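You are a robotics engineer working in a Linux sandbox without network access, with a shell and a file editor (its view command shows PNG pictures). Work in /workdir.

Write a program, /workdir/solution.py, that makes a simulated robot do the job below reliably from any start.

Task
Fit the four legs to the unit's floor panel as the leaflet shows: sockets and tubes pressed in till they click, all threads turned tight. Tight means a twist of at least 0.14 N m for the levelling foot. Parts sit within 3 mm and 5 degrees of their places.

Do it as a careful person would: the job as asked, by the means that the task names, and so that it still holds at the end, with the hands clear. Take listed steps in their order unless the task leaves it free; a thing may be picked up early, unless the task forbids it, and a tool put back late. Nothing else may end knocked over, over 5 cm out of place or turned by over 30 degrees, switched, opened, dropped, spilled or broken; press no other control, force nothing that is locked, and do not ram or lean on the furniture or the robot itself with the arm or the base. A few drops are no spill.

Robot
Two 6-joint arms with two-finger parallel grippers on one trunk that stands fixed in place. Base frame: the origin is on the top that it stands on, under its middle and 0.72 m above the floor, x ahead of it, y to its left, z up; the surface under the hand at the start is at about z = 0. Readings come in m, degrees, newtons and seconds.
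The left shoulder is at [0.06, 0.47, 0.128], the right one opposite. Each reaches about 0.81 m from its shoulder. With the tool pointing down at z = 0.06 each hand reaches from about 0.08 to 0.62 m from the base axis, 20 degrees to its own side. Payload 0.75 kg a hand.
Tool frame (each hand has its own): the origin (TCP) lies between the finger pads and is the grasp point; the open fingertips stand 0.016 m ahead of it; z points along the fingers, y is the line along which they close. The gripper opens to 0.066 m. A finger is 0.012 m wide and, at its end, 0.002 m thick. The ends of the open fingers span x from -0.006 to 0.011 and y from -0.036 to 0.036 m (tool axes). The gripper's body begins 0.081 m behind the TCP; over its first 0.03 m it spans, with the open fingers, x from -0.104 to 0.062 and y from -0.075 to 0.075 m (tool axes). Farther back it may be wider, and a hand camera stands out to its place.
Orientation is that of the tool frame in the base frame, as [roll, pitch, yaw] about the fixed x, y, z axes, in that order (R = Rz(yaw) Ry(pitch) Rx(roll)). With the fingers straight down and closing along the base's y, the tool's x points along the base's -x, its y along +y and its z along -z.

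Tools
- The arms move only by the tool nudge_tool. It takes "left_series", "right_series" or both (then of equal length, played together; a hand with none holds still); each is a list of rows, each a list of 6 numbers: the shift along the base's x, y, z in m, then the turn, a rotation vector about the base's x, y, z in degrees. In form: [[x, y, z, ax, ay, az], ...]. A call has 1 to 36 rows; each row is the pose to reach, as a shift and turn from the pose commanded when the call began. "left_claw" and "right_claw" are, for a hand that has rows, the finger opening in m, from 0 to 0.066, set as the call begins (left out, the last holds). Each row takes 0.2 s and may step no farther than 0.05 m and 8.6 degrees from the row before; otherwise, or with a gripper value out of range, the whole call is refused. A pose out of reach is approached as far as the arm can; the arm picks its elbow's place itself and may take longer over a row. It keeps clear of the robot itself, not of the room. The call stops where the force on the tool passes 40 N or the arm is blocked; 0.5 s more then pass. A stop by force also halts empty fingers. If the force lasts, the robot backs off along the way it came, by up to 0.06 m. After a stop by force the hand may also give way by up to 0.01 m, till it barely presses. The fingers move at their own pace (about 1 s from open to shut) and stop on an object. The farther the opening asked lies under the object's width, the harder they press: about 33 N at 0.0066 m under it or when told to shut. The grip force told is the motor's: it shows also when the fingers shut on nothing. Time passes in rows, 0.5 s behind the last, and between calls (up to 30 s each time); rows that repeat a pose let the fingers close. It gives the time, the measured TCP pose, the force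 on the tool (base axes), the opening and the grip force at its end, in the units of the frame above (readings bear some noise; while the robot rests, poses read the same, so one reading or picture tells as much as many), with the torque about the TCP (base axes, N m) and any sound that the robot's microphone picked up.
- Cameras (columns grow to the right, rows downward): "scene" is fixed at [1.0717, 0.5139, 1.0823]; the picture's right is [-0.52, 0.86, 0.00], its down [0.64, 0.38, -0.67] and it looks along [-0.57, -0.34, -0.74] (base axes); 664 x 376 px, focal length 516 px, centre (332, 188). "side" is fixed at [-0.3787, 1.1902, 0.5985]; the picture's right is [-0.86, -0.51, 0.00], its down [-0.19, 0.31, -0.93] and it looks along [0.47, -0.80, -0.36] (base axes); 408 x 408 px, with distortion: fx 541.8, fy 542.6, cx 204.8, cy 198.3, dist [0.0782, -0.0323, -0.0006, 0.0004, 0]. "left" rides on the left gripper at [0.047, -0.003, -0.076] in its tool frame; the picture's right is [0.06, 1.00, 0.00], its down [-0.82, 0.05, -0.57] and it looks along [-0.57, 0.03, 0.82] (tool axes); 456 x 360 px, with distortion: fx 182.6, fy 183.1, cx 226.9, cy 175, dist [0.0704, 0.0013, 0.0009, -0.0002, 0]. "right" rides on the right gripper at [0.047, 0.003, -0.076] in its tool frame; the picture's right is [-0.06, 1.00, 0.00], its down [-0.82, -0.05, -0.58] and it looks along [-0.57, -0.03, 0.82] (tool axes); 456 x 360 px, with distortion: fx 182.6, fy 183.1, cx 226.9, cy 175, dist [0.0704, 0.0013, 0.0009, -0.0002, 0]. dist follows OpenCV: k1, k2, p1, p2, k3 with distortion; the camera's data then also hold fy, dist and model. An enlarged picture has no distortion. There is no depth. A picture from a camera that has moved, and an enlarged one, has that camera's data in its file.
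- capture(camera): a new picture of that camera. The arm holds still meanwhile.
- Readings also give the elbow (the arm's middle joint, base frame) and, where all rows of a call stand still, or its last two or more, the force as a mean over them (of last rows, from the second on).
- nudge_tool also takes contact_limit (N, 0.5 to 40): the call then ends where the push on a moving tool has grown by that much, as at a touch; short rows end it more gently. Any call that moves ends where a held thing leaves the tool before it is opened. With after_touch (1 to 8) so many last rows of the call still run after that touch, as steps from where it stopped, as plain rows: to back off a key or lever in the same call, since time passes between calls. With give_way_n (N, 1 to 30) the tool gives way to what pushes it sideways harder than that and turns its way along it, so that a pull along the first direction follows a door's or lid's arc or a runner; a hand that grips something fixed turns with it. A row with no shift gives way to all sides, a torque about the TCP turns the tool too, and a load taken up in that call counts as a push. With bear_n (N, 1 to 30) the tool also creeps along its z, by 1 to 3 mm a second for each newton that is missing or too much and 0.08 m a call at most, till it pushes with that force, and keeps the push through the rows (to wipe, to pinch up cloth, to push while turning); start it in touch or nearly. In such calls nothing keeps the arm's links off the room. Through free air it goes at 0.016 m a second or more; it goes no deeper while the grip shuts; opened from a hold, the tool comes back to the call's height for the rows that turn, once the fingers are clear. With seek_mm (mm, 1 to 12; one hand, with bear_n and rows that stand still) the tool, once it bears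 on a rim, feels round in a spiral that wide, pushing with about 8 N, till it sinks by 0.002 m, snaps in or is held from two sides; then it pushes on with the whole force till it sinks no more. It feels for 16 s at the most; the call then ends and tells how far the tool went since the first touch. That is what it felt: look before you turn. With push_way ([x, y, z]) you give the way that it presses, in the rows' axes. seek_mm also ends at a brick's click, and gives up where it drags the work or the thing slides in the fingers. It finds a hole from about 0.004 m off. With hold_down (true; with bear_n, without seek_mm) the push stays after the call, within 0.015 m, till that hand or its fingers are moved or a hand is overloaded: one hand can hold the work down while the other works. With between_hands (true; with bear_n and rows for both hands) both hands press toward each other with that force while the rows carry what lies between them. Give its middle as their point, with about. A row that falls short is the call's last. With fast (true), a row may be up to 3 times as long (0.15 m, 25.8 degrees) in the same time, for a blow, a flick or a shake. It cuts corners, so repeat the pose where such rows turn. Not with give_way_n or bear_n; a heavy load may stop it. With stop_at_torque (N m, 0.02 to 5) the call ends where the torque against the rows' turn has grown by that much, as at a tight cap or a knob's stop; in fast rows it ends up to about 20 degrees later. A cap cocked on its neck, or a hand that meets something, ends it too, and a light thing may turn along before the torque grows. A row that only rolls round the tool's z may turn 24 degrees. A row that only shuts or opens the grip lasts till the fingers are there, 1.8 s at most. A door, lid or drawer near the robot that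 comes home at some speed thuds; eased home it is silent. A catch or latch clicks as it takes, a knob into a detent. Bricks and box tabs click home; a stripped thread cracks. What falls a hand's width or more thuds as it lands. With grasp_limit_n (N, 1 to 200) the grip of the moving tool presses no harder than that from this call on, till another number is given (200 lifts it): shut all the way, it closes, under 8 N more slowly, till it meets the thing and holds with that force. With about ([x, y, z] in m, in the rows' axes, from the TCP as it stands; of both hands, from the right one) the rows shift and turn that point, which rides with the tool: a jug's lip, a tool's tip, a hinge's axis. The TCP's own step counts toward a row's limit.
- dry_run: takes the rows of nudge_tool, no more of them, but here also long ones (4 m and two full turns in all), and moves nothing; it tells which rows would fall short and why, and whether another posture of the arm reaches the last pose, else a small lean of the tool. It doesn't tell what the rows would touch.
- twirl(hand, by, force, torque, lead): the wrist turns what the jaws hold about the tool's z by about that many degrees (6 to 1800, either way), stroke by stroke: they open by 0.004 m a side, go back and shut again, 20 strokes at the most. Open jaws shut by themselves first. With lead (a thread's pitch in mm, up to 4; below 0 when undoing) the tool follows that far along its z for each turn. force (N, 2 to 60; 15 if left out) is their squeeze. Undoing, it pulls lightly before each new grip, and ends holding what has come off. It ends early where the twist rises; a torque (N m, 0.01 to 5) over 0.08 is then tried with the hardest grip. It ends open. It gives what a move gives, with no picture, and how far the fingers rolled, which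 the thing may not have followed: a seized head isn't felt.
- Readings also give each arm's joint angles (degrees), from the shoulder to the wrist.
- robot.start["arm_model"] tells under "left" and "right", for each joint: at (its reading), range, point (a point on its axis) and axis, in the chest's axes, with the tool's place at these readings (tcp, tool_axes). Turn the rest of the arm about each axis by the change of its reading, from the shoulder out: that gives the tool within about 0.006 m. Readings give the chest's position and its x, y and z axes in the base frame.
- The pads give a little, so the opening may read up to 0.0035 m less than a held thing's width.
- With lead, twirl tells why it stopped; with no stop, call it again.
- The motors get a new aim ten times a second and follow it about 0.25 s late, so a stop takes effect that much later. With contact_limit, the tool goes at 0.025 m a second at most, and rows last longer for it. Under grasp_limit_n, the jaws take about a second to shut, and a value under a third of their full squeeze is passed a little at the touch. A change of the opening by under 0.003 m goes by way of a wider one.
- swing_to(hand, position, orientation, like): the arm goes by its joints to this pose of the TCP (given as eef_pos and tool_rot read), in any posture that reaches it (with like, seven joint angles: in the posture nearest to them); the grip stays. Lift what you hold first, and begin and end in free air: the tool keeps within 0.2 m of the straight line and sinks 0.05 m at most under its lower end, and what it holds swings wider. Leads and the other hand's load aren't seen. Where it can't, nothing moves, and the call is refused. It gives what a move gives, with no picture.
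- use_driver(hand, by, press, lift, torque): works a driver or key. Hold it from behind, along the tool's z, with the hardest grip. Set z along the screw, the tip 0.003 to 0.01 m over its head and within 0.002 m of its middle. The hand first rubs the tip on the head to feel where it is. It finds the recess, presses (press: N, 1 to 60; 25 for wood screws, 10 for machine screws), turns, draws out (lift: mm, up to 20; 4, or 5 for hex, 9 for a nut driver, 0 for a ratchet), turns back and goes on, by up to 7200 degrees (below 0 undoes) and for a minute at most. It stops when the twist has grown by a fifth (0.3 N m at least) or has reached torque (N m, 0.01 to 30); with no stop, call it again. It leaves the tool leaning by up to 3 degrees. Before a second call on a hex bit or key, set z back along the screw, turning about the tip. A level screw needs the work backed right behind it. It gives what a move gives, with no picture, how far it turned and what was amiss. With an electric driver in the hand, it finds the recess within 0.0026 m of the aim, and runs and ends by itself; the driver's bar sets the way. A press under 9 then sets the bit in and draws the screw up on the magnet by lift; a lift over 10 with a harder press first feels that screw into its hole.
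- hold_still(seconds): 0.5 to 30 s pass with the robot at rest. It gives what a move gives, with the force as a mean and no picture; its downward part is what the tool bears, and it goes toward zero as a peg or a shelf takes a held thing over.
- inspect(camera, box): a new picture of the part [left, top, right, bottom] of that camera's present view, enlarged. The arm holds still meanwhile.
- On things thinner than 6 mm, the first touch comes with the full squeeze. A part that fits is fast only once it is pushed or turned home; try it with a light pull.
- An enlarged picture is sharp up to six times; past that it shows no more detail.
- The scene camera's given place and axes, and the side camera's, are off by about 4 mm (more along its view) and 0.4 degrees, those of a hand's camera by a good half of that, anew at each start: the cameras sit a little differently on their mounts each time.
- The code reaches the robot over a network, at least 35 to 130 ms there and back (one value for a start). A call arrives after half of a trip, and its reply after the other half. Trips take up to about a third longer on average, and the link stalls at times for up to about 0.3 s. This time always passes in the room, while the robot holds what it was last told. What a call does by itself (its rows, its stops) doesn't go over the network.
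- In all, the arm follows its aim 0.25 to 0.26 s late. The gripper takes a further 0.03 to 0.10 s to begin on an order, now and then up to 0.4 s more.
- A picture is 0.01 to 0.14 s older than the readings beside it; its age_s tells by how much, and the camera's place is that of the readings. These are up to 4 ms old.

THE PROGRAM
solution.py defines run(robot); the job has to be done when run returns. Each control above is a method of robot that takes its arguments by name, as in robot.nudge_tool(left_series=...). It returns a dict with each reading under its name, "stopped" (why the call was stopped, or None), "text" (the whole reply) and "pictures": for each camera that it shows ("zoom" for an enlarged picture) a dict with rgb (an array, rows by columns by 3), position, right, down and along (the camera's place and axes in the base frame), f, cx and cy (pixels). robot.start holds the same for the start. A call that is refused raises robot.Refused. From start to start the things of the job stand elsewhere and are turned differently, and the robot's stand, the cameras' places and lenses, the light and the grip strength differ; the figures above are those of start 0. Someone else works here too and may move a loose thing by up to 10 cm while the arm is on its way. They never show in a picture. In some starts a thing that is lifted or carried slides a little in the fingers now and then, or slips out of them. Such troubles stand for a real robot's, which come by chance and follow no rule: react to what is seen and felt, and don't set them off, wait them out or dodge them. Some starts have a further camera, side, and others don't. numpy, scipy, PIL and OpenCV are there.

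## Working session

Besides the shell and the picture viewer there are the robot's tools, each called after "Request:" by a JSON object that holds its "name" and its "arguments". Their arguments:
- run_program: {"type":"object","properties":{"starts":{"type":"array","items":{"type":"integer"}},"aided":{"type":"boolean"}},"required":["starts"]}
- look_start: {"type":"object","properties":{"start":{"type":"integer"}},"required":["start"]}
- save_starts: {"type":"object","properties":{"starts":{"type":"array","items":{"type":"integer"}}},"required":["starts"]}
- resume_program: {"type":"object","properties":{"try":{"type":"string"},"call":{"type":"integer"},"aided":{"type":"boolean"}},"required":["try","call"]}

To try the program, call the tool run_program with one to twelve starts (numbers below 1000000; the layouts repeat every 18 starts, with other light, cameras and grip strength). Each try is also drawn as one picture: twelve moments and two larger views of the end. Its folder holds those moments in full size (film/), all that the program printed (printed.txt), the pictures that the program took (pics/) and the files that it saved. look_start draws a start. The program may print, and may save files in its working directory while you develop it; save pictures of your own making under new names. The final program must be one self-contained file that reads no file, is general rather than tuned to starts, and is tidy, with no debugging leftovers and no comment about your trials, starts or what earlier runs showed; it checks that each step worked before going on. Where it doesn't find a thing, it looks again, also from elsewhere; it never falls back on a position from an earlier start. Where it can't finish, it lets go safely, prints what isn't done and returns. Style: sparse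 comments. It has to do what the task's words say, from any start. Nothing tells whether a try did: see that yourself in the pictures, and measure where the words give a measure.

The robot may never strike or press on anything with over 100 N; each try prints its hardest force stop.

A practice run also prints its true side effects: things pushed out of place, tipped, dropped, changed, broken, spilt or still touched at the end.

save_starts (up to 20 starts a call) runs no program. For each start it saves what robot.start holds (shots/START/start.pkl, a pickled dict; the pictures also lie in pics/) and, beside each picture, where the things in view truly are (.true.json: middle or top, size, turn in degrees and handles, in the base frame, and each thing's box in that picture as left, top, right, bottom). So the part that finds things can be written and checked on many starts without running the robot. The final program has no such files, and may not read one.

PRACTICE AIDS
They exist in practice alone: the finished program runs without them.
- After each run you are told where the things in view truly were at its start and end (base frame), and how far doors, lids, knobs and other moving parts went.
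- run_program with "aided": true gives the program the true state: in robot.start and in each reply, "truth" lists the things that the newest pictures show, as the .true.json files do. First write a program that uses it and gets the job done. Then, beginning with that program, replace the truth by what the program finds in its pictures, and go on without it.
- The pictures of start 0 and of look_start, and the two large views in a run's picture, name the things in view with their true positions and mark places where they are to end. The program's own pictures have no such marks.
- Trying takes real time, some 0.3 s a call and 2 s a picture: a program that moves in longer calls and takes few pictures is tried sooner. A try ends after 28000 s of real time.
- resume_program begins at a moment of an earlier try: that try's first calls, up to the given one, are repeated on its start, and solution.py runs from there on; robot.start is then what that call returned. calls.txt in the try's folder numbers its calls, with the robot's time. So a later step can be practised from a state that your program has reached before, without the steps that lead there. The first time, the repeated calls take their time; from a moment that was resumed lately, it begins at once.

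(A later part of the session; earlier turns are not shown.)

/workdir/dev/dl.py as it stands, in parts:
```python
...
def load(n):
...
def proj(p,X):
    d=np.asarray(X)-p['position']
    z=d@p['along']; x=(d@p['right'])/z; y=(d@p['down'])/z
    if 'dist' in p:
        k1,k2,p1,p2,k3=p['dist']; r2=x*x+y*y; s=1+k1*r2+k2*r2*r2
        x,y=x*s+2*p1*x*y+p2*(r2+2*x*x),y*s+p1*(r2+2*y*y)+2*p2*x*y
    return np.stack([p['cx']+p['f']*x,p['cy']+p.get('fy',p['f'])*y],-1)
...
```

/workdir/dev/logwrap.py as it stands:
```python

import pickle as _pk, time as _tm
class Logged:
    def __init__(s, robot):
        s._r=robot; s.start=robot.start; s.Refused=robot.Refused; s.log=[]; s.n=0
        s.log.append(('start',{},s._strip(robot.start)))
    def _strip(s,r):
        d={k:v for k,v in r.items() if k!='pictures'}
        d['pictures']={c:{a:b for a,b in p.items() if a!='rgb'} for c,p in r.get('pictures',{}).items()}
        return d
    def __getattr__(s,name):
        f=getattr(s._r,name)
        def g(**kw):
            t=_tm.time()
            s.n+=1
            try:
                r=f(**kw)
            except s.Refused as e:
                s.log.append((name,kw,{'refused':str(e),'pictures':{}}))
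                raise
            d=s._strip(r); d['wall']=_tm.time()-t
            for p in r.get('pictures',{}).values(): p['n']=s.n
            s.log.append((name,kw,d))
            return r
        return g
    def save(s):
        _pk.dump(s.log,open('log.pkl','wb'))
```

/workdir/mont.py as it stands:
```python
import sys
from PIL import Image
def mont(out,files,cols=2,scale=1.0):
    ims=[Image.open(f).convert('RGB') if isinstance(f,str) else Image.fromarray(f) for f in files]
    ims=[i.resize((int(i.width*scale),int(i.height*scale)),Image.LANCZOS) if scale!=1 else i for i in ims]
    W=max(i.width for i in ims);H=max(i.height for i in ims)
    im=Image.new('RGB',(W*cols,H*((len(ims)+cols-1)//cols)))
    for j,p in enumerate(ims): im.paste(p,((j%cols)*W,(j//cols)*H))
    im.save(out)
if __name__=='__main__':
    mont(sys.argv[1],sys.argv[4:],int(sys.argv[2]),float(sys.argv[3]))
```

View /tmp/m.png

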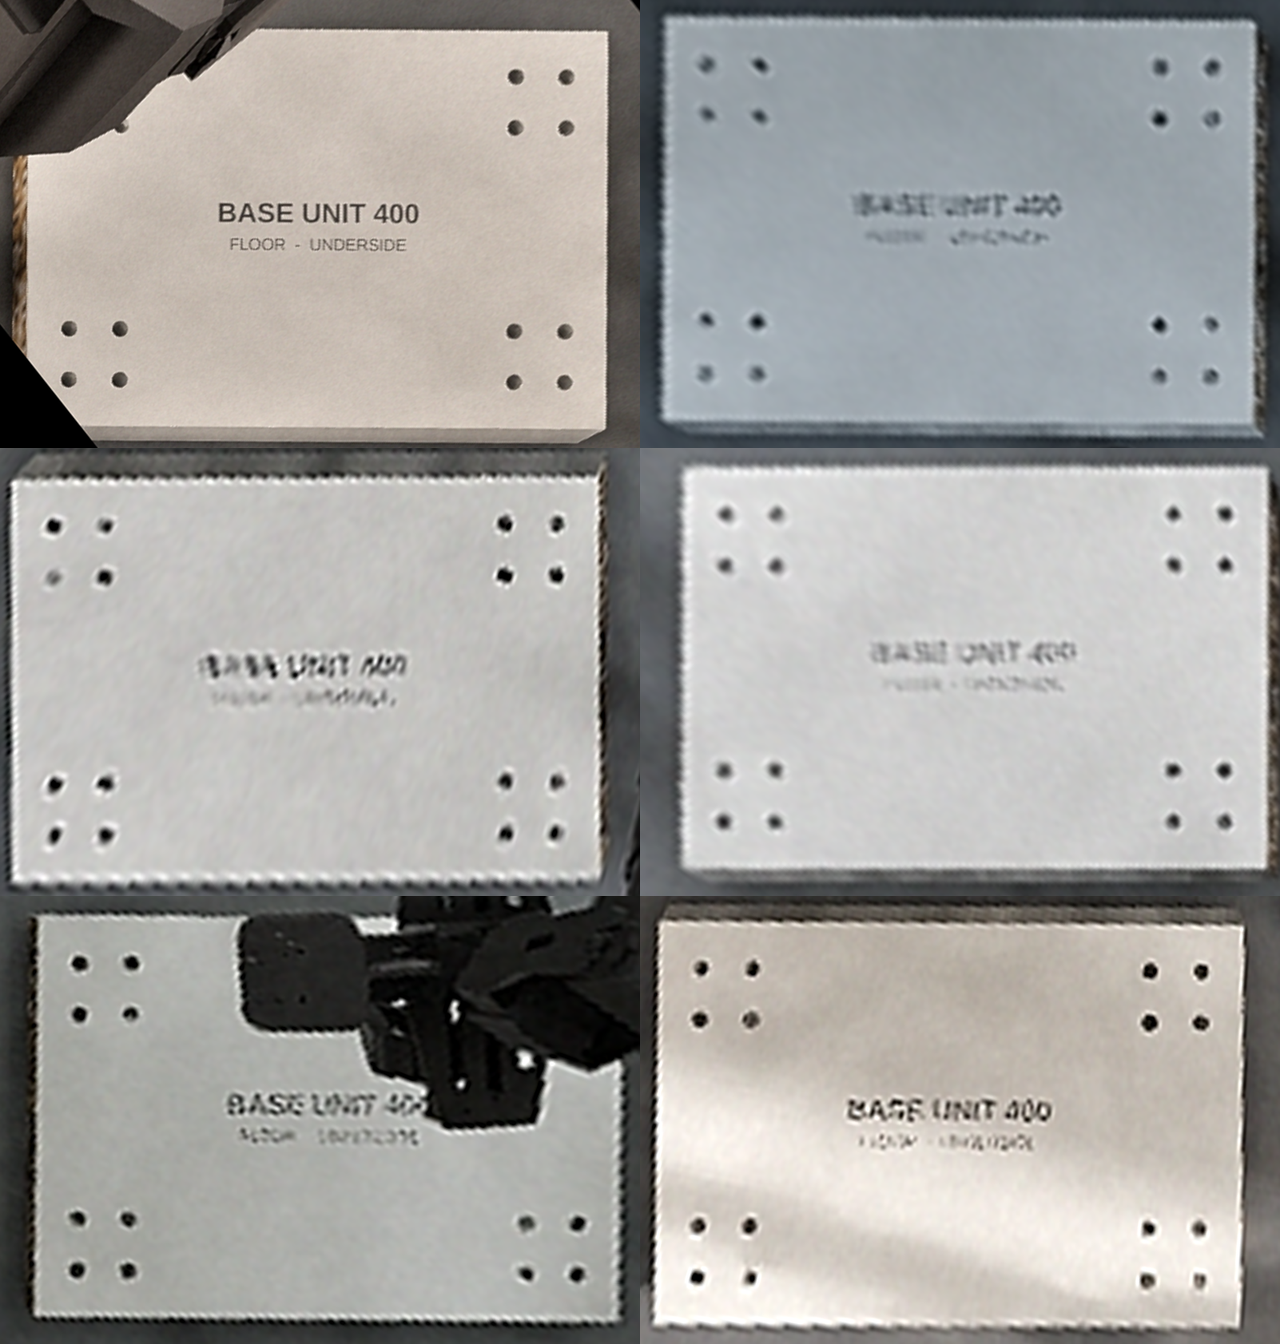

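```bash
cd /workdir; cat > dev/pnp0.py <<'E'
from dl import *
from scipy.optimize import least_squares
from scipy import ndimage as ndi
HO=np.array([[sx*.14+a*.016,sy*.08+b*.016,.018] for sx in(-1,1) for sy in(-1,1) for a in(-1,1) for b in(-1,1)])
def moved(p,x):
    q=dict(p); R=Rot.from_rotvec(x[:3])
    for k in('right','down','along'): q[k]=R.apply(p[k])
    q['position']=p['position']+x[3:6]
    return q
def samp(g,u): 
    return ndi.map_coordinates(g,[u[...,1]-OFF,u[...,0]-OFF],order=1,cval=np.nan)
OFF=0.5
def model(c,yaw,eye):
    R=Rot.from_euler('z',yaw,degrees=True); c=np.array([c[0],c[1],0])
    P=[];N=[];T=[]
    a=np.arange(12)*np.pi/6; n=np.c_[np.cos(a),np.sin(a),0*a]
    for h in HO: P.append(h+n*.005);N.append(n)
    e=R.inv().apply(eye-c)
    for ax,half,oth in((0,.182,.125),(1,.125,.182)):
        for s in(-1,1):
            if ax==1 and e[1]*s>half: continue
            t=np.arange(-oth+.005,oth,.008); q=np.zeros((len(t),3)); q[:,ax]=s*half;q[:,1-ax]=t;q[:,2]=.018
            n=np.zeros_like(q); n[:,ax]=-s; P.append(q);N.append(n)
    P=R.apply(np.vstack(P))+c;N=R.apply(np.vstack(N))
    return P,N,np.cross([0,0,1],N),R.apply(HO)+c
def fit(p,c,yaw,draw=False):
    rgb=p['rgb']; g=rgb.astype('f4').min(2)
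    P,N,T,H=model(c,yaw,p['position'])
    gs=cv2.GaussianBlur(g,(0,0),1.5)
    gx=cv2.Sobel(gs,-1,1,0)/8;gy=cv2.Sobel(gs,-1,0,1)/8
    bright=cv2.dilate(gs,np.ones((7,7)))>0.7*np.percentile(g,97)
    m=np.hypot(gx,gy)+4; gx=gx/m*bright; gy=gy/m*bright
    def pn(q):
        u=proj(q,P); t=proj(q,P+T*1e-4)-u; n=np.c_[-t[:,1],t[:,0]]; n/=np.linalg.norm(n,axis=1)[:,None]
        n*=np.sign(((proj(q,P+N*1e-4)-u)*n).sum(1))[:,None]
        u[(P-q['position'])@q['along']<.03]=-1e3
        return u,n
    def score(x):
        u,n=pn(moved(p,x)); return np.nansum(np.maximum(samp(gx,u)*n[:,0]+samp(gy,u)*n[:,1],0)**2)
    rng=np.random.default_rng(0)
    X=rng.normal(size=(1500,6))*[.05,.05,.04,.006,.006,.006]
    for it in range(5):
        S=np.array([score(x) for x in X]); X=X[np.argsort(-S)[:10]]
        best=X[0]
        X=np.vstack([X,np.repeat(X,25,0)+rng.normal(size=(250,6))*np.array([.012,.012,.015,.003,.003,.003])*.7**it])
    x=best
    for rg in(6,4,3,2,2):
        u,n=pn(moved(p,x)); s=np.arange(-rg,rg+.01,.25)
        pr=samp(g,u[:,None]+n[:,None]*(s[:,None]+.6))-samp(g,u[:,None]+n[:,None]*(s[:,None]-.6))
        pr=np.nan_to_num(pr); k=pr.argmax(1); st=pr.max(1)
        tg=u+n*s[k][:,None]
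        ok=(st>15)&(k>0)&(k<len(s)-1)&(samp(g,tg+2*n)>.6*np.percentile(g,97))
        w=np.minimum(st/50,1)*np.where(np.arange(len(P))<192,.6,1)
        f=lambda x: np.r_[(((proj(moved(p,x),P[ok])-tg[ok])*n[ok]).sum(1))*w[ok],x[:3]/.2,x[3:]/.05]
        r=least_squares(f,x,loss='cauchy',f_scale=.3,x_scale=[.01]*3+[.002]*3); x=r.x
    sd=np.sqrt(np.diag(np.linalg.inv(r.jac.T@r.jac+np.eye(6)*1e-3)))*.5
    if draw:
        im=cv2.resize(rgb,None,fx=2,fy=2)
        for a,o in zip(pn(moved(p,x))[0],ok):
            if abs(a).max()<2000: cv2.circle(im,tuple(int(v) for v in a*2),1,(0,255,0) if o else (255,0,0),-1)
        return x,sd,ok.sum(),np.median(abs(r.fun)),im
    return x,sd,ok.sum(),np.median(abs(r.fun))
E
cat > /tmp/a.py <<'E'
import sys; sys.path.insert(0,'/workdir/dev')
from pnp0 import *
L=load(3); pan=L[0][2]['truth'][0]
D=[];ims=[]
for i,(n,kw,r) in enumerate(L):
    if n=='capture':
        h=kw['camera']; p=r['pictures'][h]; m=L[i-1][2]
        x,sd,k,e,im=fit(p,pan['centre'],pan['yaw'],True); ims.append(im)
        tcp=np.array(m[h+'_eef_pos']); dt=Rot.from_rotvec(x[:3]).apply(tcp-p['position'])+p['position']+x[3:]-tcp
        print(i,h[0],tcp,'rot',np.degrees(x[:3]).round(1),'tcp',(dt*1e3).round(1),'sd',np.degrees(sd[:3]).max().round(2),(sd[3:].max()*1e3).round(1),k,round(e,2),m[h+'_wrist_force'])
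        D.append(dict(i=i,h=h,x=x,sd=sd,k=k,m=m,p=dict(p),prev=L[i-3][2]))
pickle.dump((D,L[0][2]['arm_model']),open('/tmp/D3.pkl','wb'))
mont('/tmp/m.png',ims[1:5],2,0.75)
E
time python3 /tmp/a.py
```

```text
19 r [ 0.303 -0.398  0.295] rot [ 1.2 -1.8  3.7] tcp [-3.6  7.8  0.8] sd 0.64 3.9 133 0.16 [4.0, 1.8, 1.9]
21 l [0.19  0.073 0.169] rot [ 0.4 -1.3  0.1] tcp [-2.7 -0.6  1.8] sd 0.15 0.9 192 0.16 [0.8, -0.7, 3.1]
23 l [0.15  0.002 0.202] rot [-0.  -1.2  0.5] tcp [-3.7 -0.4  1.1] sd 0.25 2.0 167 0.16 [-1.8, 11.2, -4.5]
25 l [0.148 0.043 0.143] rot [ 0.  -1.1  0.1] tcp [-3.1 -1.7  1.7] sd 0.18 1.3 161 0.15 [0.5, -9.3, 1.0]
27 l [0.346 0.152 0.223] rot [ 1.3 -1.3  0.5] tcp [-1.7 -0.4  0.5] sd 0.17 1.0 320 0.15 [-7.0, 7.4, -4.4]
29 l [0.147 0.023 0.22 ] rot [ 0.2 -1.2  0.5] tcp [-3.2 -0.6  0.9] sd 0.22 1.8 194 0.15 [-1.8, 11.0, -4.5]
31 l [0.315 0.186 0.195] rot [ 1.1 -1.1  0.2] tcp [-0.9 -0.1  1.3] sd 0.19 1.1 279 0.15 [5.4, -7.0, 2.7]
33 l [0.274 0.031 0.172] rot [ 0.6 -1.   0.3] tcp [-3.1 -0.8  1.6] sd 0.14 0.7 220 0.15 [-4.1, 9.4, -4.3]
35 l [ 0.278 -0.026  0.213] rot [ 0.3 -0.9  1. ] tcp [-4.2 -0.   0.7] sd 0.17 1.0 229 0.15 [-2.6, 7.0, -2.6]
37 l [0.19  0.087 0.214] rot [ 0.3 -1.2  0.3] tcp [-1.4 -1.2  2. ] sd 0.13 0.7 284 0.15 [2.3, -6.6, 2.0]
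39 l [0.149 0.217 0.147] rot [ 0.3 -1.2 -0.1] tcp [-0.5 -2.1  2.3] sd 0.12 1.2 275 0.15 [2.9, -4.8, 2.0]
41 l [0.272 0.107 0.236] rot [ 0.9 -1.3  0.5] tcp [-3.   0.2  0.2] sd 0.35 2.0 258 0.16 [-4.6, 6.4, -4.5]
43 l [0.216 0.002 0.238] rot [ 0.6 -0.9  0.7] tcp [-4.2 -0.7  0. ] sd 0.22 1.6 231 0.15 [-3.3, 12.8, -6.5]
45 l [0.287 0.128 0.203] rot [ 1.2 -1.1  0.3] tcp [-1.6 -0.5  0.8] sd 0.15 0.9 287 0.15 [5.2, -9.7, 2.7]
47 l [0.17  0.074 0.099] rot [ 0.6 -0.9 -0.4] tcp [-3.4 -1.2  0.9] sd 0.12 0.7 141 0.15 [1.7, -4.4, 0.6]
49 l [0.148 0.083 0.22 ] rot [ 0.1 -1.1  0.4] tcp [-2.5 -2.4  1.5] sd 0.21 1.6 180 0.16 [-2.3, 8.2, -3.5]
51 l [0.146 0.229 0.167] rot [ 0.3 -1.3  0. ] tcp [-0.2 -2.4  2.6] sd 0.12 1.2 291 0.15 [0.2, -5.6, 1.1]
53 l [0.147 0.177 0.107] rot [ 0.6 -1.1 -0.6] tcp [-1.9 -1.2  1.2] sd 0.14 1.1 228 0.15 [-0.3, 0.1, 3.6]
55 l [0.394 0.171 0.148] rot [ 1.2 -0.9  0.1] tcp [-0.4 -0.7  0.6] sd 0.11 0.7 273 0.12 [-6.6, 5.6, -2.5]
57 l [0.204 0.048 0.13 ] rot [ 0.5 -1.1 -0. ] tcp [-3.3 -1.1  0.5] sd 0.16 1.1 164 0.15 [-2.7, 8.6, -1.6]
59 l [0.265 0.134 0.137] rot [ 0.7 -1.3  0.1] tcp [-1.7 -0.9  1.4] sd 0.18 0.7 229 0.14 [2.9, -8.2, 0.5]
61 l [0.148 0.161 0.187] rot [ 0.1 -1.3  0.1] tcp [-1.1 -2.   1.6] sd 0.13 1.1 250 0.14 [1.3, -7.6, 1.8]
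63 l [0.145 0.051 0.158] rot [ 0.4 -1.1 -0.2] tcp [-3.  -0.2  0.6] sd 0.16 1.3 153 0.15 [-1.3, 6.6, -1.9]
65 l [0.2   0.315 0.208] rot [ 1.1 -1.2  0.4] tcp [ 0.2 -0.3  0.9] sd 0.18 1.8 263 0.14 [3.0, -3.7, 2.4]
67 l [0.228 0.21  0.169] rot [ 1.1 -1.  -0.1] tcp [-0.8  0.4  1. ] sd 0.14 0.9 278 0.14 [-2.7, 5.3, -1.5]
69 l [0.296 0.435 0.268] rot [ 7.3  0.7 -0.3] tcp [  4.8 -12.6  47.3] sd 2.4 22.0 37 0.14 [-3.6, -0.4, -4.6]
71 r [ 0.399 -0.159  0.198] rot [ 2.6 -0.1  3.7] tcp [-6.   2.6  1.2] sd 0.14 0.8 324 0.17 [-7.6, -7.2, -4.6]
73 r [ 0.372 -0.208  0.22 ] rot [ 1.9 -1.   3.6] tcp [-4.8  3.6  2.6] sd 0.19 1.1 317 0.15 [5.7, 4.9, 2.5]
75 r [ 0.151 -0.054  0.223] rot [2.5 0.5 3.8] tcp [-7.   5.8  4.5] sd 0.19 1.6 175 0.15 [-1.9, -8.2, -2.9]
77 r [ 0.239 -0.209  0.151] rot [ 2.4 -0.8  3.1] tcp [-6.6  6.4  2.1] sd 0.13 0.9 244 0.14 [3.2, 5.0, 0.4]
79 r [ 0.152 -0.     0.237] rot [2.5 1.4 3.9] tcp [-5.9  6.7  3.1] sd 0.21 1.7 179 0.16 [-2.6, -11.5, -6.7]
81 r [ 0.225 -0.117  0.206] rot [2.6 0.5 3.3] tcp [-5.8  7.8  3.4] sd 0.2 1.3 200 0.22 [3.4, 7.6, 1.9]
83 r [ 0.288 -0.091  0.181] rot [2.8 0.3 3.5] tcp [-5.1  6.5  2.4] sd 0.15 0.7 237 0.15 [-6.2, -8.2, -3.3]
85 r [ 0.244 -0.213  0.262] rot [2.1 0.6 3.9] tcp [-7.3  6.3 -0.1] sd 0.25 1.4 266 0.14 [4.6, 5.9, 3.2]
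87 r [ 0.271 -0.133  0.217] rot [2.6 0.3 3.6] tcp [-7.4  3.3  2. ] sd 0.19 1.1 306 0.15 [-4.6, -6.7, -3.6]
89 r [ 0.153 -0.144  0.197] rot [2.6 1.  3.4] tcp [-8.4  6.9  2.3] sd 0.13 0.9 224 0.15 [2.8, 7.7, 2.8]
91 r [ 0.306 -0.043  0.263] rot [ 3.5 -0.3  4. ] tcp [-5.5  6.6  7.4] sd 0.27 1.8 238 0.15 [-1.3, -2.5, 0.2]
93 r [ 0.128 -0.177  0.213] rot [2.3 1.3 3.8] tcp [-9.4  5.8  1.6] sd 0.19 1.5 228 0.13 [1.6, 6.4, 2.0]
95 r [ 0.324 -0.105  0.228] rot [2.6 0.5 3.8] tcp [-7.1  1.9  1.5] sd 0.24 1.4 278 0.15 [-6.0, -8.8, -4.3]
97 r [ 0.327 -0.181  0.23 ] rot [ 2.3 -0.1  3.9] tcp [-6.2  3.9  2. ] sd 0.19 1.2 329 0.15 [5.4, 7.1, 2.7]
99 r [ 0.136 -0.096  0.135] rot [1.9 0.8 3.5] tcp [-10.    6.5   4. ] sd 0.1 0.6 237 0.14 [0.1, 1.0, 2.9]
101 r [ 0.276 -0.277  0.235] rot [ 2.5 -1.3  3.2] tcp [-5.2  4.6  2.1] sd 0.21 1.4 298 0.15 [-4.4, -2.7, -3.6]
103 r [ 0.139 -0.151  0.224] rot [2.2 0.9 3.8] tcp [-9.6  6.   3.2] sd 0.2 1.4 229 0.14 [-0.5, -6.9, -3.7]
105 r [ 0.26  -0.167  0.198] rot [2.4 0.1 3.6] tcp [-7.8  4.6  1.5] sd 0.17 0.9 330 0.15 [-4.1, -6.1, -2.9]
107 r [ 0.3   -0.049  0.198] rot [ 2.8 -0.1  3.6] tcp [-6.1  5.5  3. ] sd 0.17 0.9 223 0.15 [-6.9, -9.3, -3.9]
109 r [ 0.206 -0.14   0.118] rot [2.8 0.3 3.1] tcp [-8.   7.1  2.9] sd 0.11 0.7 228 0.15 [3.3, 6.5, 0.6]
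111 r [ 0.297 -0.067  0.164] rot [2.5 0.4 3.4] tcp [-7.7  2.8  2.4] sd 0.2 1.0 164 0.14 [-5.3, -7.5, -2.8]
113 r [0.137 0.02  0.219] rot [2.3 1.2 3.9] tcp [-6.7  6.7  4.4] sd 0.19 1.6 190 0.16 [-1.8, -12.8, -6.0]
115 r [ 0.289 -0.265  0.127] rot [ 2.  -0.7  3.2] tcp [-5.6  3.9  1.9] sd 0.12 0.7 264 0.14 [4.7, 4.2, 1.2]
117 r [ 0.215 -0.151  0.254] rot [2.8 0.7 3.7] tcp [-6.8  6.7  1.5] sd 0.45 2.4 234 0.18 [-3.3, -6.3, -4.7]
119 r [ 0.277 -0.413  0.286] rot [ 0.6 -1.9  3.6] tcp [-5.3  9.   4.3] sd 0.63 3.7 110 0.14 [3.4, 1.3, 4.9]
real	0m29.315s
user	0m28.947s
sys	0m0.259s
```

View /tmp/m.png

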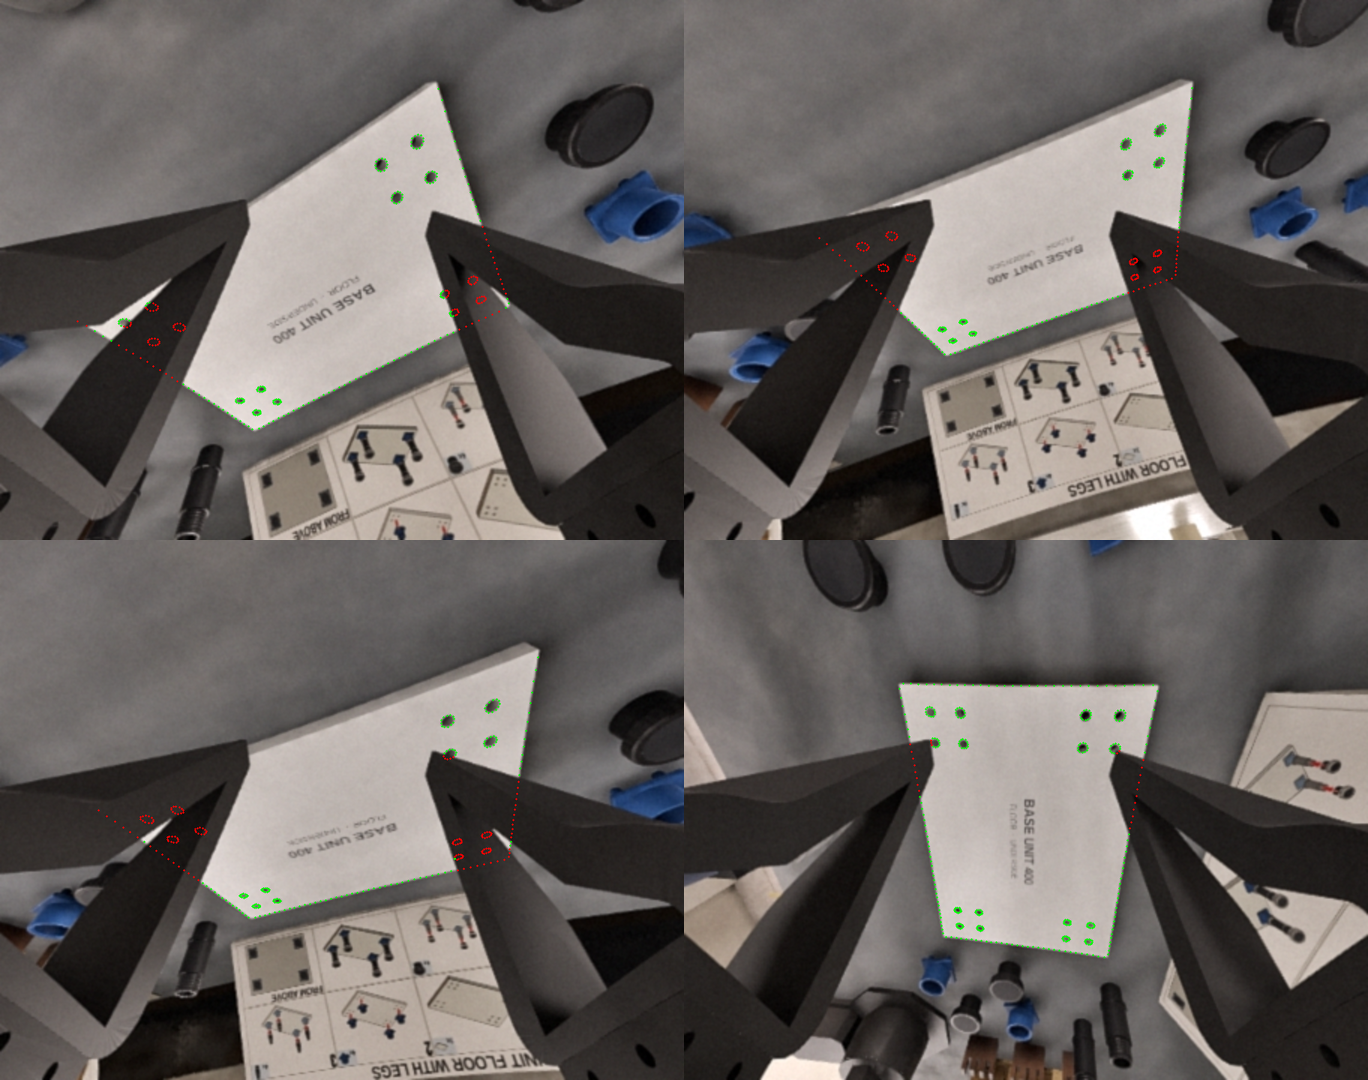

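```bash
cd /workdir; cat > dev/kin0.py <<'E'
from dl import *
J=[0,1,3,4,5,6]
def fk(am,q):
    R=np.eye(3);t=np.zeros(3);A=[];P=[]
    for j in J:
        a=np.array(am['axis'][j]);a/=np.linalg.norm(a);p=np.array(am['point'][j])+[0,0,.128]
        A.append(R@a);P.append(R@p+t)
        S=Rot.from_rotvec(a*np.radians(q[j]-am['at'][j])).as_matrix()
        t=t+R@(p-S@p);R=R@S
    return R@(np.array(am['tcp'])+[0,0,.128])+t,R@np.array(am['tool_axes']).T,np.array(A),np.array(P)
E
cat > /tmp/a.py <<'E'
import sys; sys.path.insert(0,'/workdir/dev')
from kin0 import *
D,AM=pickle.load(open('/tmp/D3.pkl','rb'))
for h in('left','right'):
    print(h,'zero pose',*fk(AM[h],np.zeros(7)),sep='\n')
    E=[d for d in D if d['h']==h and d['k']>100]
    er=[]
    for d in E:
        m=d['m'];t,R,A,P=fk(AM[h],m[h+'_joint angles'])
        er.append(np.r_[(t-m[h+'_eef_pos'])*1e3,(Rot.from_matrix(R)*Rot.from_euler('xyz',m[h+'_tool_rot'],degrees=True).inv()).as_rotvec(degrees=True)])
    print('fk err',np.mean(er,0),np.std(er,0))
    for use in(['j'],['j','c'],['j','c','b'],['j','c','b','g'],['j','c','b','f'],['j','c','b','g','f'],['j','c','b','g','f','s']):
        M=[];Y=[];W=[]
        for d in E:
            m=d['m'];q=np.array(m[h+'_joint angles']);t,R,A,P=fk(AM[h],q);c=d['p']['position']
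            dt=Rot.from_rotvec(d['x'][:3]).apply(t-c)+c+d['x'][3:]-t
            Jm=np.vstack([A.T,np.cross(A,t-P).T])
            cols=[];pr=[]
            if 'j' in use: cols.append(Jm);pr+=[.05]*6
            if 'c' in use: cols.append(np.block([[R,0*R],[np.cross(R.T,t-c).T,R]]));pr+=[.005]*3+[.003]*3
            if 'b' in use: cols.append(np.block([[np.eye(3),0*R],[np.cross(np.eye(3),t-[.315,0,0]).T,np.eye(3)]])[:,2:5]);pr+=[.005,.001,.001]
            if 'g' in use:
                ms=[(P[1]+P[2])/2,(P[2]+P[4])/2,(P[4]*.6+t*.4)];mm=[.8,.7,.9]
                tq=[sum(A[j]@np.cross(ms[k]-P[j],[0,0,-9.8*mm[k]]) for k in range(k0,3)) for j,k0 in((1,0),(2,1),(3,2),(4,2))]
                cols.append(Jm[:,1:5]*tq);pr+=[.01]*4
            if 'f' in use:
                s=np.sign(q-np.array(d['prev'].get(h+'_joint angles',q)))[J]
                cols.append(Jm*s);pr+=[.01]*6
            if 's' in use: cols.append(Jm*np.radians(q-AM[h]['at'])[J]);pr+=[.01]*6
            M.append(np.hstack(cols));Y.append(np.r_[d['x'][:3],dt]);W.append(1/np.r_[[d['sd'][:3].max()]*3,[d['sd'][3:].max()*.7]*3])
        M=np.vstack(M);Y=np.concatenate(Y);W=np.concatenate(W)
        x=np.linalg.lstsq(np.vstack([M*W[:,None],np.diag(1/np.array(pr))*.5]),np.r_[Y*W,np.zeros(len(pr))],rcond=None)[0]
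        r=(Y-M@x).reshape(-1,6)*np.r_[[57.3]*3,[1e3]*3]
        print(use,np.median(abs(r),0)*1.48)
        print('    ',(x*1e3).round(1))
E
time python3 /tmp/a.py
```

```text
left
zero pose
[0.119 0.47  0.928]
[[ 1.     0.001 -0.001]
 [-0.001  1.     0.   ]
 [ 0.001 -0.     1.   ]]
[[ 0.  0. -1.]
 [-0.  1.  0.]
 [-0.  1. -0.]
 [ 0.  0. -1.]
 [ 0.  1. -0.]
 [ 0. -0. -1.]]
[[0.06  0.47  0.08 ]
 [0.06  0.47  0.128]
 [0.119 0.47  0.428]
 [0.12  0.47  0.628]
 [0.119 0.47  0.728]
 [0.12  0.47  0.833]]
fk err [-0.086  0.016  0.08  -0.    -0.    -0.006] [0.251 0.19  0.307 0.053 0.048 0.041]
['j'] [0.184 0.227 0.099 0.871 1.078 0.626]
     [ 16.    1.4  -5.8 -23.    6.6  20.7]
['j', 'c'] [0.069 0.096 0.09  0.407 0.66  0.556]
     [ 15.4   1.8  -9.  -24.7   5.9  20.4   0.6   4.7   0.2   1.   -0.4   0.6]
['j', 'c', 'b'] [0.083 0.106 0.085 0.245 0.396 0.306]
     [ 15.2   3.8 -10.1 -25.2   4.5  13.9   0.7   4.8  -0.3   0.7   0.7   0.1   5.8  -0.8   0.5]
['j', 'c', 'b', 'g'] [0.063 0.099 0.088 0.263 0.38  0.282]
     [ 15.2   1.  -11.4 -25.3   5.4  13.6   0.6   5.   -0.3   0.8   0.8   0.5   6.2  -0.6   0.1   0.3   0.5   6.    5.9]
['j', 'c', 'b', 'f'] [0.093 0.105 0.057 0.275 0.36  0.305]
     [ 15.2   3.   -8.9 -25.3   4.   14.1   0.6   5.   -0.3   0.9   0.8   0.1   5.8  -0.6   0.2  -0.1  -0.5  -1.1  -0.4  -0.5  -0.9]
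['j', 'c', 'b', 'g', 'f'] [0.084 0.087 0.053 0.245 0.353 0.261]
     [ 15.2   1.2  -4.2 -25.3   4.6  14.    0.7   5.2  -0.3   0.9   0.8   0.4   5.9  -0.5   0.    0.2  -1.3   0.8   5.5  -0.1  -0.6  -1.1  -0.5  -0.6  -0.8]
['j', 'c', 'b', 'g', 'f', 's'] [0.069 0.084 0.043 0.249 0.338 0.286]
     [ 14.6  -8.8   7.9 -25.4   3.7  14.6   0.7   5.3  -0.3   0.8   0.7   1.    5.6  -0.2  -0.5   1.3  -3.7   0.5   1.3  -0.2  -0.5  -1.   -0.5  -0.4  -0.6   3.1  -8.4  -3.9
  -1.   -6.4   0.3]
right
zero pose
[ 0.119 -0.47   0.928]
[[ 1.    -0.001 -0.001]
 [ 0.001  1.     0.   ]
 [ 0.001 -0.     1.   ]]
[[ 0.  0.  1.]
 [ 0.  1.  0.]
 [ 0.  1.  0.]
 [-0.  0.  1.]
 [ 0.  1. -0.]
 [-0.  0.  1.]]
[[ 0.06  -0.47   0.08 ]
 [ 0.06  -0.47   0.128]
 [ 0.119 -0.47   0.428]
 [ 0.119 -0.47   0.628]
 [ 0.119 -0.47   0.728]
 [ 0.119 -0.47   0.833]]
fk err [-0.014  0.038  0.082  0.014 -0.006 -0.017] [0.254 0.209 0.307 0.057 0.048 0.048]
['j'] [0.116 0.093 0.143 2.228 3.68  1.242]
     [  9.4 -19.2  16.6  24.1 -32.1 -55. ]
['j', 'c'] [0.084 0.116 0.132 0.845 1.087 0.97 ]
     [  2.1 -15.5   5.4  22.  -24.6 -60.8  -2.   -0.   -1.2   1.4   4.1   2. ]
['j', 'c', 'b'] [0.145 0.12  0.108 0.524 0.442 1.064]
     [  1.7  -5.5  -1.9  21.5 -28.7 -69.1  -2.1   1.1  -1.2   0.    2.6   0.1  -8.   -2.6  -3.5]
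['j', 'c', 'b', 'g'] [0.133 0.101 0.107 0.539 0.544 0.85 ]
     [  1.7  -6.1 -37.4  21.6 -30.4 -69.   -2.2   1.1  -1.3   0.1   2.6  -0.3  -8.   -2.5  -3.3   0.1  10.4   8.1 -12.1]
['j', 'c', 'b', 'f'] [0.159 0.109 0.104 0.561 0.504 1.068]
     [  1.8  -7.8   2.8  21.7 -31.  -69.3  -2.1   1.3  -1.1   0.2   2.6  -0.3  -7.9  -2.2  -2.8   0.5  -0.6  -1.6  -0.9  -0.   -0.4]
['j', 'c', 'b', 'g', 'f'] [0.153 0.113 0.101 0.542 0.518 0.929]
     [  1.8  -7.8 -25.5  21.6 -31.5 -69.2  -2.2   1.3  -1.1   0.2   2.6  -0.5  -7.9  -2.2  -2.9   0.1   7.9   0.9  -6.9   0.4  -0.6  -1.2  -0.8   0.1  -0.5]
['j', 'c', 'b', 'g', 'f', 's'] [0.165 0.078 0.092 0.545 0.494 0.85 ]
     [  0.5 -31.5 -12.2  21.8 -28.9 -68.2  -2.    1.2  -1.1   0.    2.7   0.8  -7.6  -1.8  -2.2   3.7   4.3   1.5 -15.2   0.4  -0.6  -1.3  -0.8   0.6  -0.4   3.6 -18.2  -0.9
  -1.6  -8.1   1.1]
real	0m0.435s
user	0m0.595s
sys	0m0.032s
```

```bash
cd /workdir; cat > dev/e2.py <<'E'
import numpy as np, os
from scipy.spatial.transform import Rotation as Rot
def main(robot):
    rng=np.random.default_rng(1)
    cmd={}
    for h,s in(('left',1),('right',-1)):
        r=robot.swing_to(hand=h,position=[0.3,0.3*s,0.2],orientation=[180,0,180-40*s])
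        cmd[h]=[np.array([0.3,0.3*s,0.2]),Rot.from_euler('xyz',[180,0,180-40*s],degrees=True)]
    print(r['text'])
    print(robot.dry_run(left_series=[[0,0,0,0,0,0]])['text'])
    print(robot.dry_run(left_series=[[0.2,-0.3,0,0,0,0]])['text'])
    C=[]
    def go(tg,speed=0.03):
        ds={h:np.r_[tg[h][0]-cmd[h][0],(tg[h][1]*cmd[h][1].inv()).as_rotvec(degrees=True)] for h in tg}
        n=max(int(max(np.linalg.norm(d[:3])/speed,np.linalg.norm(d[3:])/8))+1 for d in ds.values())
        r=robot.nudge_tool(**{h+'_series':[list(ds[h]*(i+1)/n) for i in range(n)] for h in tg})
        cmd.update(tg)
        robot.log[-1][2]['cmd']={h:(cmd[h][0],cmd[h][1].as_matrix()) for h in cmd}
        if 'reach' in r['text']: print(r['text'])
    for k in range(6):
        tg={}
        for h,s in(('left',1),('right',-1)):
            a=rng.uniform(0,40); rad=rng.uniform(.2,.5)
            p=np.array([min(.06+rad*np.cos(np.radians(a)),.42),s*max(.47-rad*np.sin(np.radians(a)),.2),rng.uniform(.16,.22)])
            tg[h]=[p,Rot.from_euler('xyz',[180,0,180-s*(a+rng.uniform(-40,40))],degrees=True)]
        go(tg)
        for size in(.02,.02,.01,.005,.005,.002):
            go({h:[cmd[h][0]+rng.normal(size=3)*size*.5,Rot.from_rotvec(rng.normal(size=3)*size*100,degrees=True)*cmd[h][1]] for h in cmd})
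        if k<3:
            d=np.zeros(3); d[k]=.002
            for sg in [1]*6+[-1]*8:
                go({h:[cmd[h][0]+d*sg,cmd[h][1]] for h in cmd})
        if k==3:
            for t in(.5,.5,1,2,4,8):
                robot.hold_still(seconds=t); robot.log[-1][2]['cmd']={h:(cmd[h][0],cmd[h][1].as_matrix()) for h in cmd}
def run(robot):
    robot=Logged(robot)
    try: main(robot)
    finally: robot.save()
E
cat dev/logwrap.py dev/e2.py > solution.py
```

```text
(no output)
```

Request:
{"name": "run_program", "arguments": {"starts": [17,3], "aided": true}}

```text
start 17: the program ran to its end; ended at 103 s after 94 calls; force stops 0; side effects: none; picture: runs/004_start17/film.png
truly, at the start (base frame, m): unit floor panel middle [0.315, -0.01, 0.009], turned -90.0 degrees; leg socket middle [0.387, 0.296, 0.02], turned -161.0 degrees; leg tube middle [0.496, 0.375, 0.045], turned -131.0 degrees; levelling foot middle [0.17, 0.256, 0.018], turned -18.0 degrees; leg socket middle [0.313, -0.364, 0.02], turned -73.0 degrees; leg tube middle [0.457, -0.284, 0.045], turned -69.0 degrees; levelling foot middle [0.216, -0.374, 0.018], turned -76.0 degrees; leg socket middle [0.395, 0.403, 0.02], turned 108.0 degrees; leg tube middle [0.265, 0.417, 0.045], turned 60.0 degrees; levelling foot middle [0.285, 0.267, 0.018], turned 47.0 degrees; leg socket middle [0.17, -0.281, 0.02], turned 94.0 degrees; leg tube middle [0.42, -0.387, 0.045], turned -111.0 degrees; levelling foot middle [0.291, -0.274, 0.018], turned 40.0 degrees; leaflet middle [0.616, -0.062, 0.092], turned -91.0 degrees; spoon rest middle [0.327, -0.488, 0.025], turned 0.0 degrees; spoon rest middle [0.419, -0.488, 0.025], turned 0.0 degrees
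truly, at the end (base frame, m): unit floor panel middle [0.315, -0.01, 0.009], turned -90.0 degrees; leg socket middle [0.387, 0.296, 0.02], turned -161.0 degrees; leg tube middle [0.496, 0.375, 0.045], turned -131.0 degrees; levelling foot middle [0.17, 0.256, 0.018], turned -18.0 degrees; leg socket middle [0.313, -0.364, 0.02], turned -73.0 degrees; leg tube middle [0.457, -0.284, 0.045], turned -69.0 degrees; levelling foot middle [0.216, -0.374, 0.018], turned -76.0 degrees; leg socket middle [0.395, 0.403, 0.02], turned 108.0 degrees; leg tube middle [0.265, 0.417, 0.045], turned 60.0 degrees; levelling foot middle [0.285, 0.267, 0.018], turned 47.0 degrees; leg socket middle [0.17, -0.281, 0.02], turned 94.0 degrees; leg tube middle [0.42, -0.387, 0.045], turned -111.0 degrees; levelling foot middle [0.291, -0.274, 0.018], turned 40.0 degrees; spoon rest middle [0.235, -0.488, 0.025], turned 0.0 degrees; spoon rest middle [0.327, -0.488, 0.025], turned 0.0 degrees; spoon rest middle [0.419, -0.488, 0.025], turned 0.0 degrees
time: 3.2
left_eef_pos: [0.2997, 0.299, 0.1942]
left_tool_rot: [-180.0, -1.4, 140.3]
left_wrist_force: [5.0, -4.1, 2.3]
left_ft_torque: [0.02, 0.1, 0.1]
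left_finger_gap: 0.0659
left_finger_force: 0.1
left_joint angles: [35.6, -10.9, 0.0, 108.5, -0.1, 83.7, -4.1]
left_elbow: [0.0621, 0.4691, 0.434]
right_eef_pos: [0.3003, -0.2983, 0.1951]
right_tool_rot: [179.9, -1.1, -140.2]
right_wrist_force: [4.7, 4.5, 1.7]
right_ft_torque: [0.03, -0.04, -0.1]
right_finger_gap: 0.0659
right_finger_force: 0.1
right_joint angles: [35.6, -10.9, 0.0, 108.4, 0.0, 83.6, -4.3]
right_elbow: [0.0611, -0.469, 0.434]
chest position: [0.0001, -0.0002, 0.1279]
chest axes: [[1.0, 0.0, 0.0], [0.0, 1.0, 0.0], [0.0, 0.0, 1.0]]
every row is in reach
left hand would fall short: row 1 (row 1: the arm is stretched; short by 0.106 m and 0.0 degrees; no clear posture reaches the last pose from here)

start 3: the program ran to its end; ended at 93 s after 94 calls; force stops 0; side effects: none; picture: runs/004_start3/film.png
truly, at the start (base frame, m): unit floor panel middle [0.311, -0.005, 0.009], turned -92.0 degrees; leg socket middle [0.286, 0.397, 0.02], turned -16.0 degrees; leg tube middle [0.352, 0.269, 0.045], turned 170.0 degrees; levelling foot middle [0.146, 0.272, 0.018], turned 78.0 degrees; leg socket middle [0.302, -0.421, 0.02], turned -96.0 degrees; leg tube middle [0.517, -0.447, 0.045], turned -141.0 degrees; levelling foot middle [0.439, -0.325, 0.018], turned -129.0 degrees; leg socket middle [0.24, 0.287, 0.02], turned 137.0 degrees; leg tube middle [0.43, 0.284, 0.045], turned 71.0 degrees; levelling foot middle [0.595, 0.279, 0.018], turned 168.0 degrees; leg socket middle [0.265, -0.314, 0.02], turned -132.0 degrees; leg tube middle [0.115, -0.297, 0.045], turned 148.0 degrees; levelling foot middle [0.379, -0.237, 0.018], turned -9.0 degrees; leaflet middle [0.597, -0.024, 0.092], turned -91.0 degrees; spoon rest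 middle [0.327, -0.488, 0.025], turned 0.0 degrees; spoon rest middle [0.235, -0.488, 0.025], turned 0.0 degrees
truly, at the end (base frame, m): unit floor panel middle [0.311, -0.005, 0.009], turned -92.0 degrees; leg socket middle [0.286, 0.397, 0.02], turned -16.0 degrees; leg tube middle [0.352, 0.269, 0.045], turned 170.0 degrees; levelling foot middle [0.146, 0.272, 0.018], turned 78.0 degrees; leg socket middle [0.302, -0.421, 0.02], turned -96.0 degrees; leg tube middle [0.517, -0.447, 0.045], turned -141.0 degrees; levelling foot middle [0.439, -0.325, 0.018], turned -129.0 degrees; leg socket middle [0.24, 0.287, 0.02], turned 137.0 degrees; leg tube middle [0.43, 0.284, 0.045], turned 71.0 degrees; levelling foot middle [0.595, 0.279, 0.018], turned 168.0 degrees; leg socket middle [0.265, -0.314, 0.02], turned -132.0 degrees; leg tube middle [0.115, -0.297, 0.045], turned 148.0 degrees; levelling foot middle [0.379, -0.237, 0.018], turned -9.0 degrees; spoon rest middle [0.235, -0.488, 0.025], turned 0.0 degrees; spoon rest middle [0.327, -0.488, 0.025], turned 0.0 degrees; spoon rest middle [0.419, -0.488, 0.025], turned 0.0 degrees
time: 3.2
left_eef_pos: [0.2995, 0.2978, 0.1949]
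left_tool_rot: [-180.0, -1.1, 140.2]
left_wrist_force: [4.4, -4.7, 1.4]
left_ft_torque: [-0.01, 0.04, 0.1]
left_finger_gap: 0.0659
left_finger_force: 0.0
left_joint angles: [35.8, -10.9, 0.0, 108.5, -0.1, 83.6, -4.1]
left_elbow: [0.0611, 0.4689, 0.4341]
right_eef_pos: [0.3004, -0.2988, 0.1944]
right_tool_rot: [179.9, -1.3, -140.2]
right_wrist_force: [4.5, 3.0, 1.6]
right_ft_torque: [-0.11, 0.0, -0.1]
right_finger_gap: 0.0659
right_finger_force: 0.1
right_joint angles: [35.5, -10.7, 0.0, 108.3, 0.0, 83.8, -4.4]
right_elbow: [0.0622, -0.4681, 0.434]
chest position: [0.0001, -0.0001, 0.128]
chest axes: [[1.0, 0.0, 0.0], [0.0, 1.0, 0.0], [0.0, 0.0, 1.0]]
every row is in reach
left hand would fall short: row 1 (row 1: the arm is stretched; short by 0.106 m and 0.0 degrees; no clear posture reaches the last pose from here)
```

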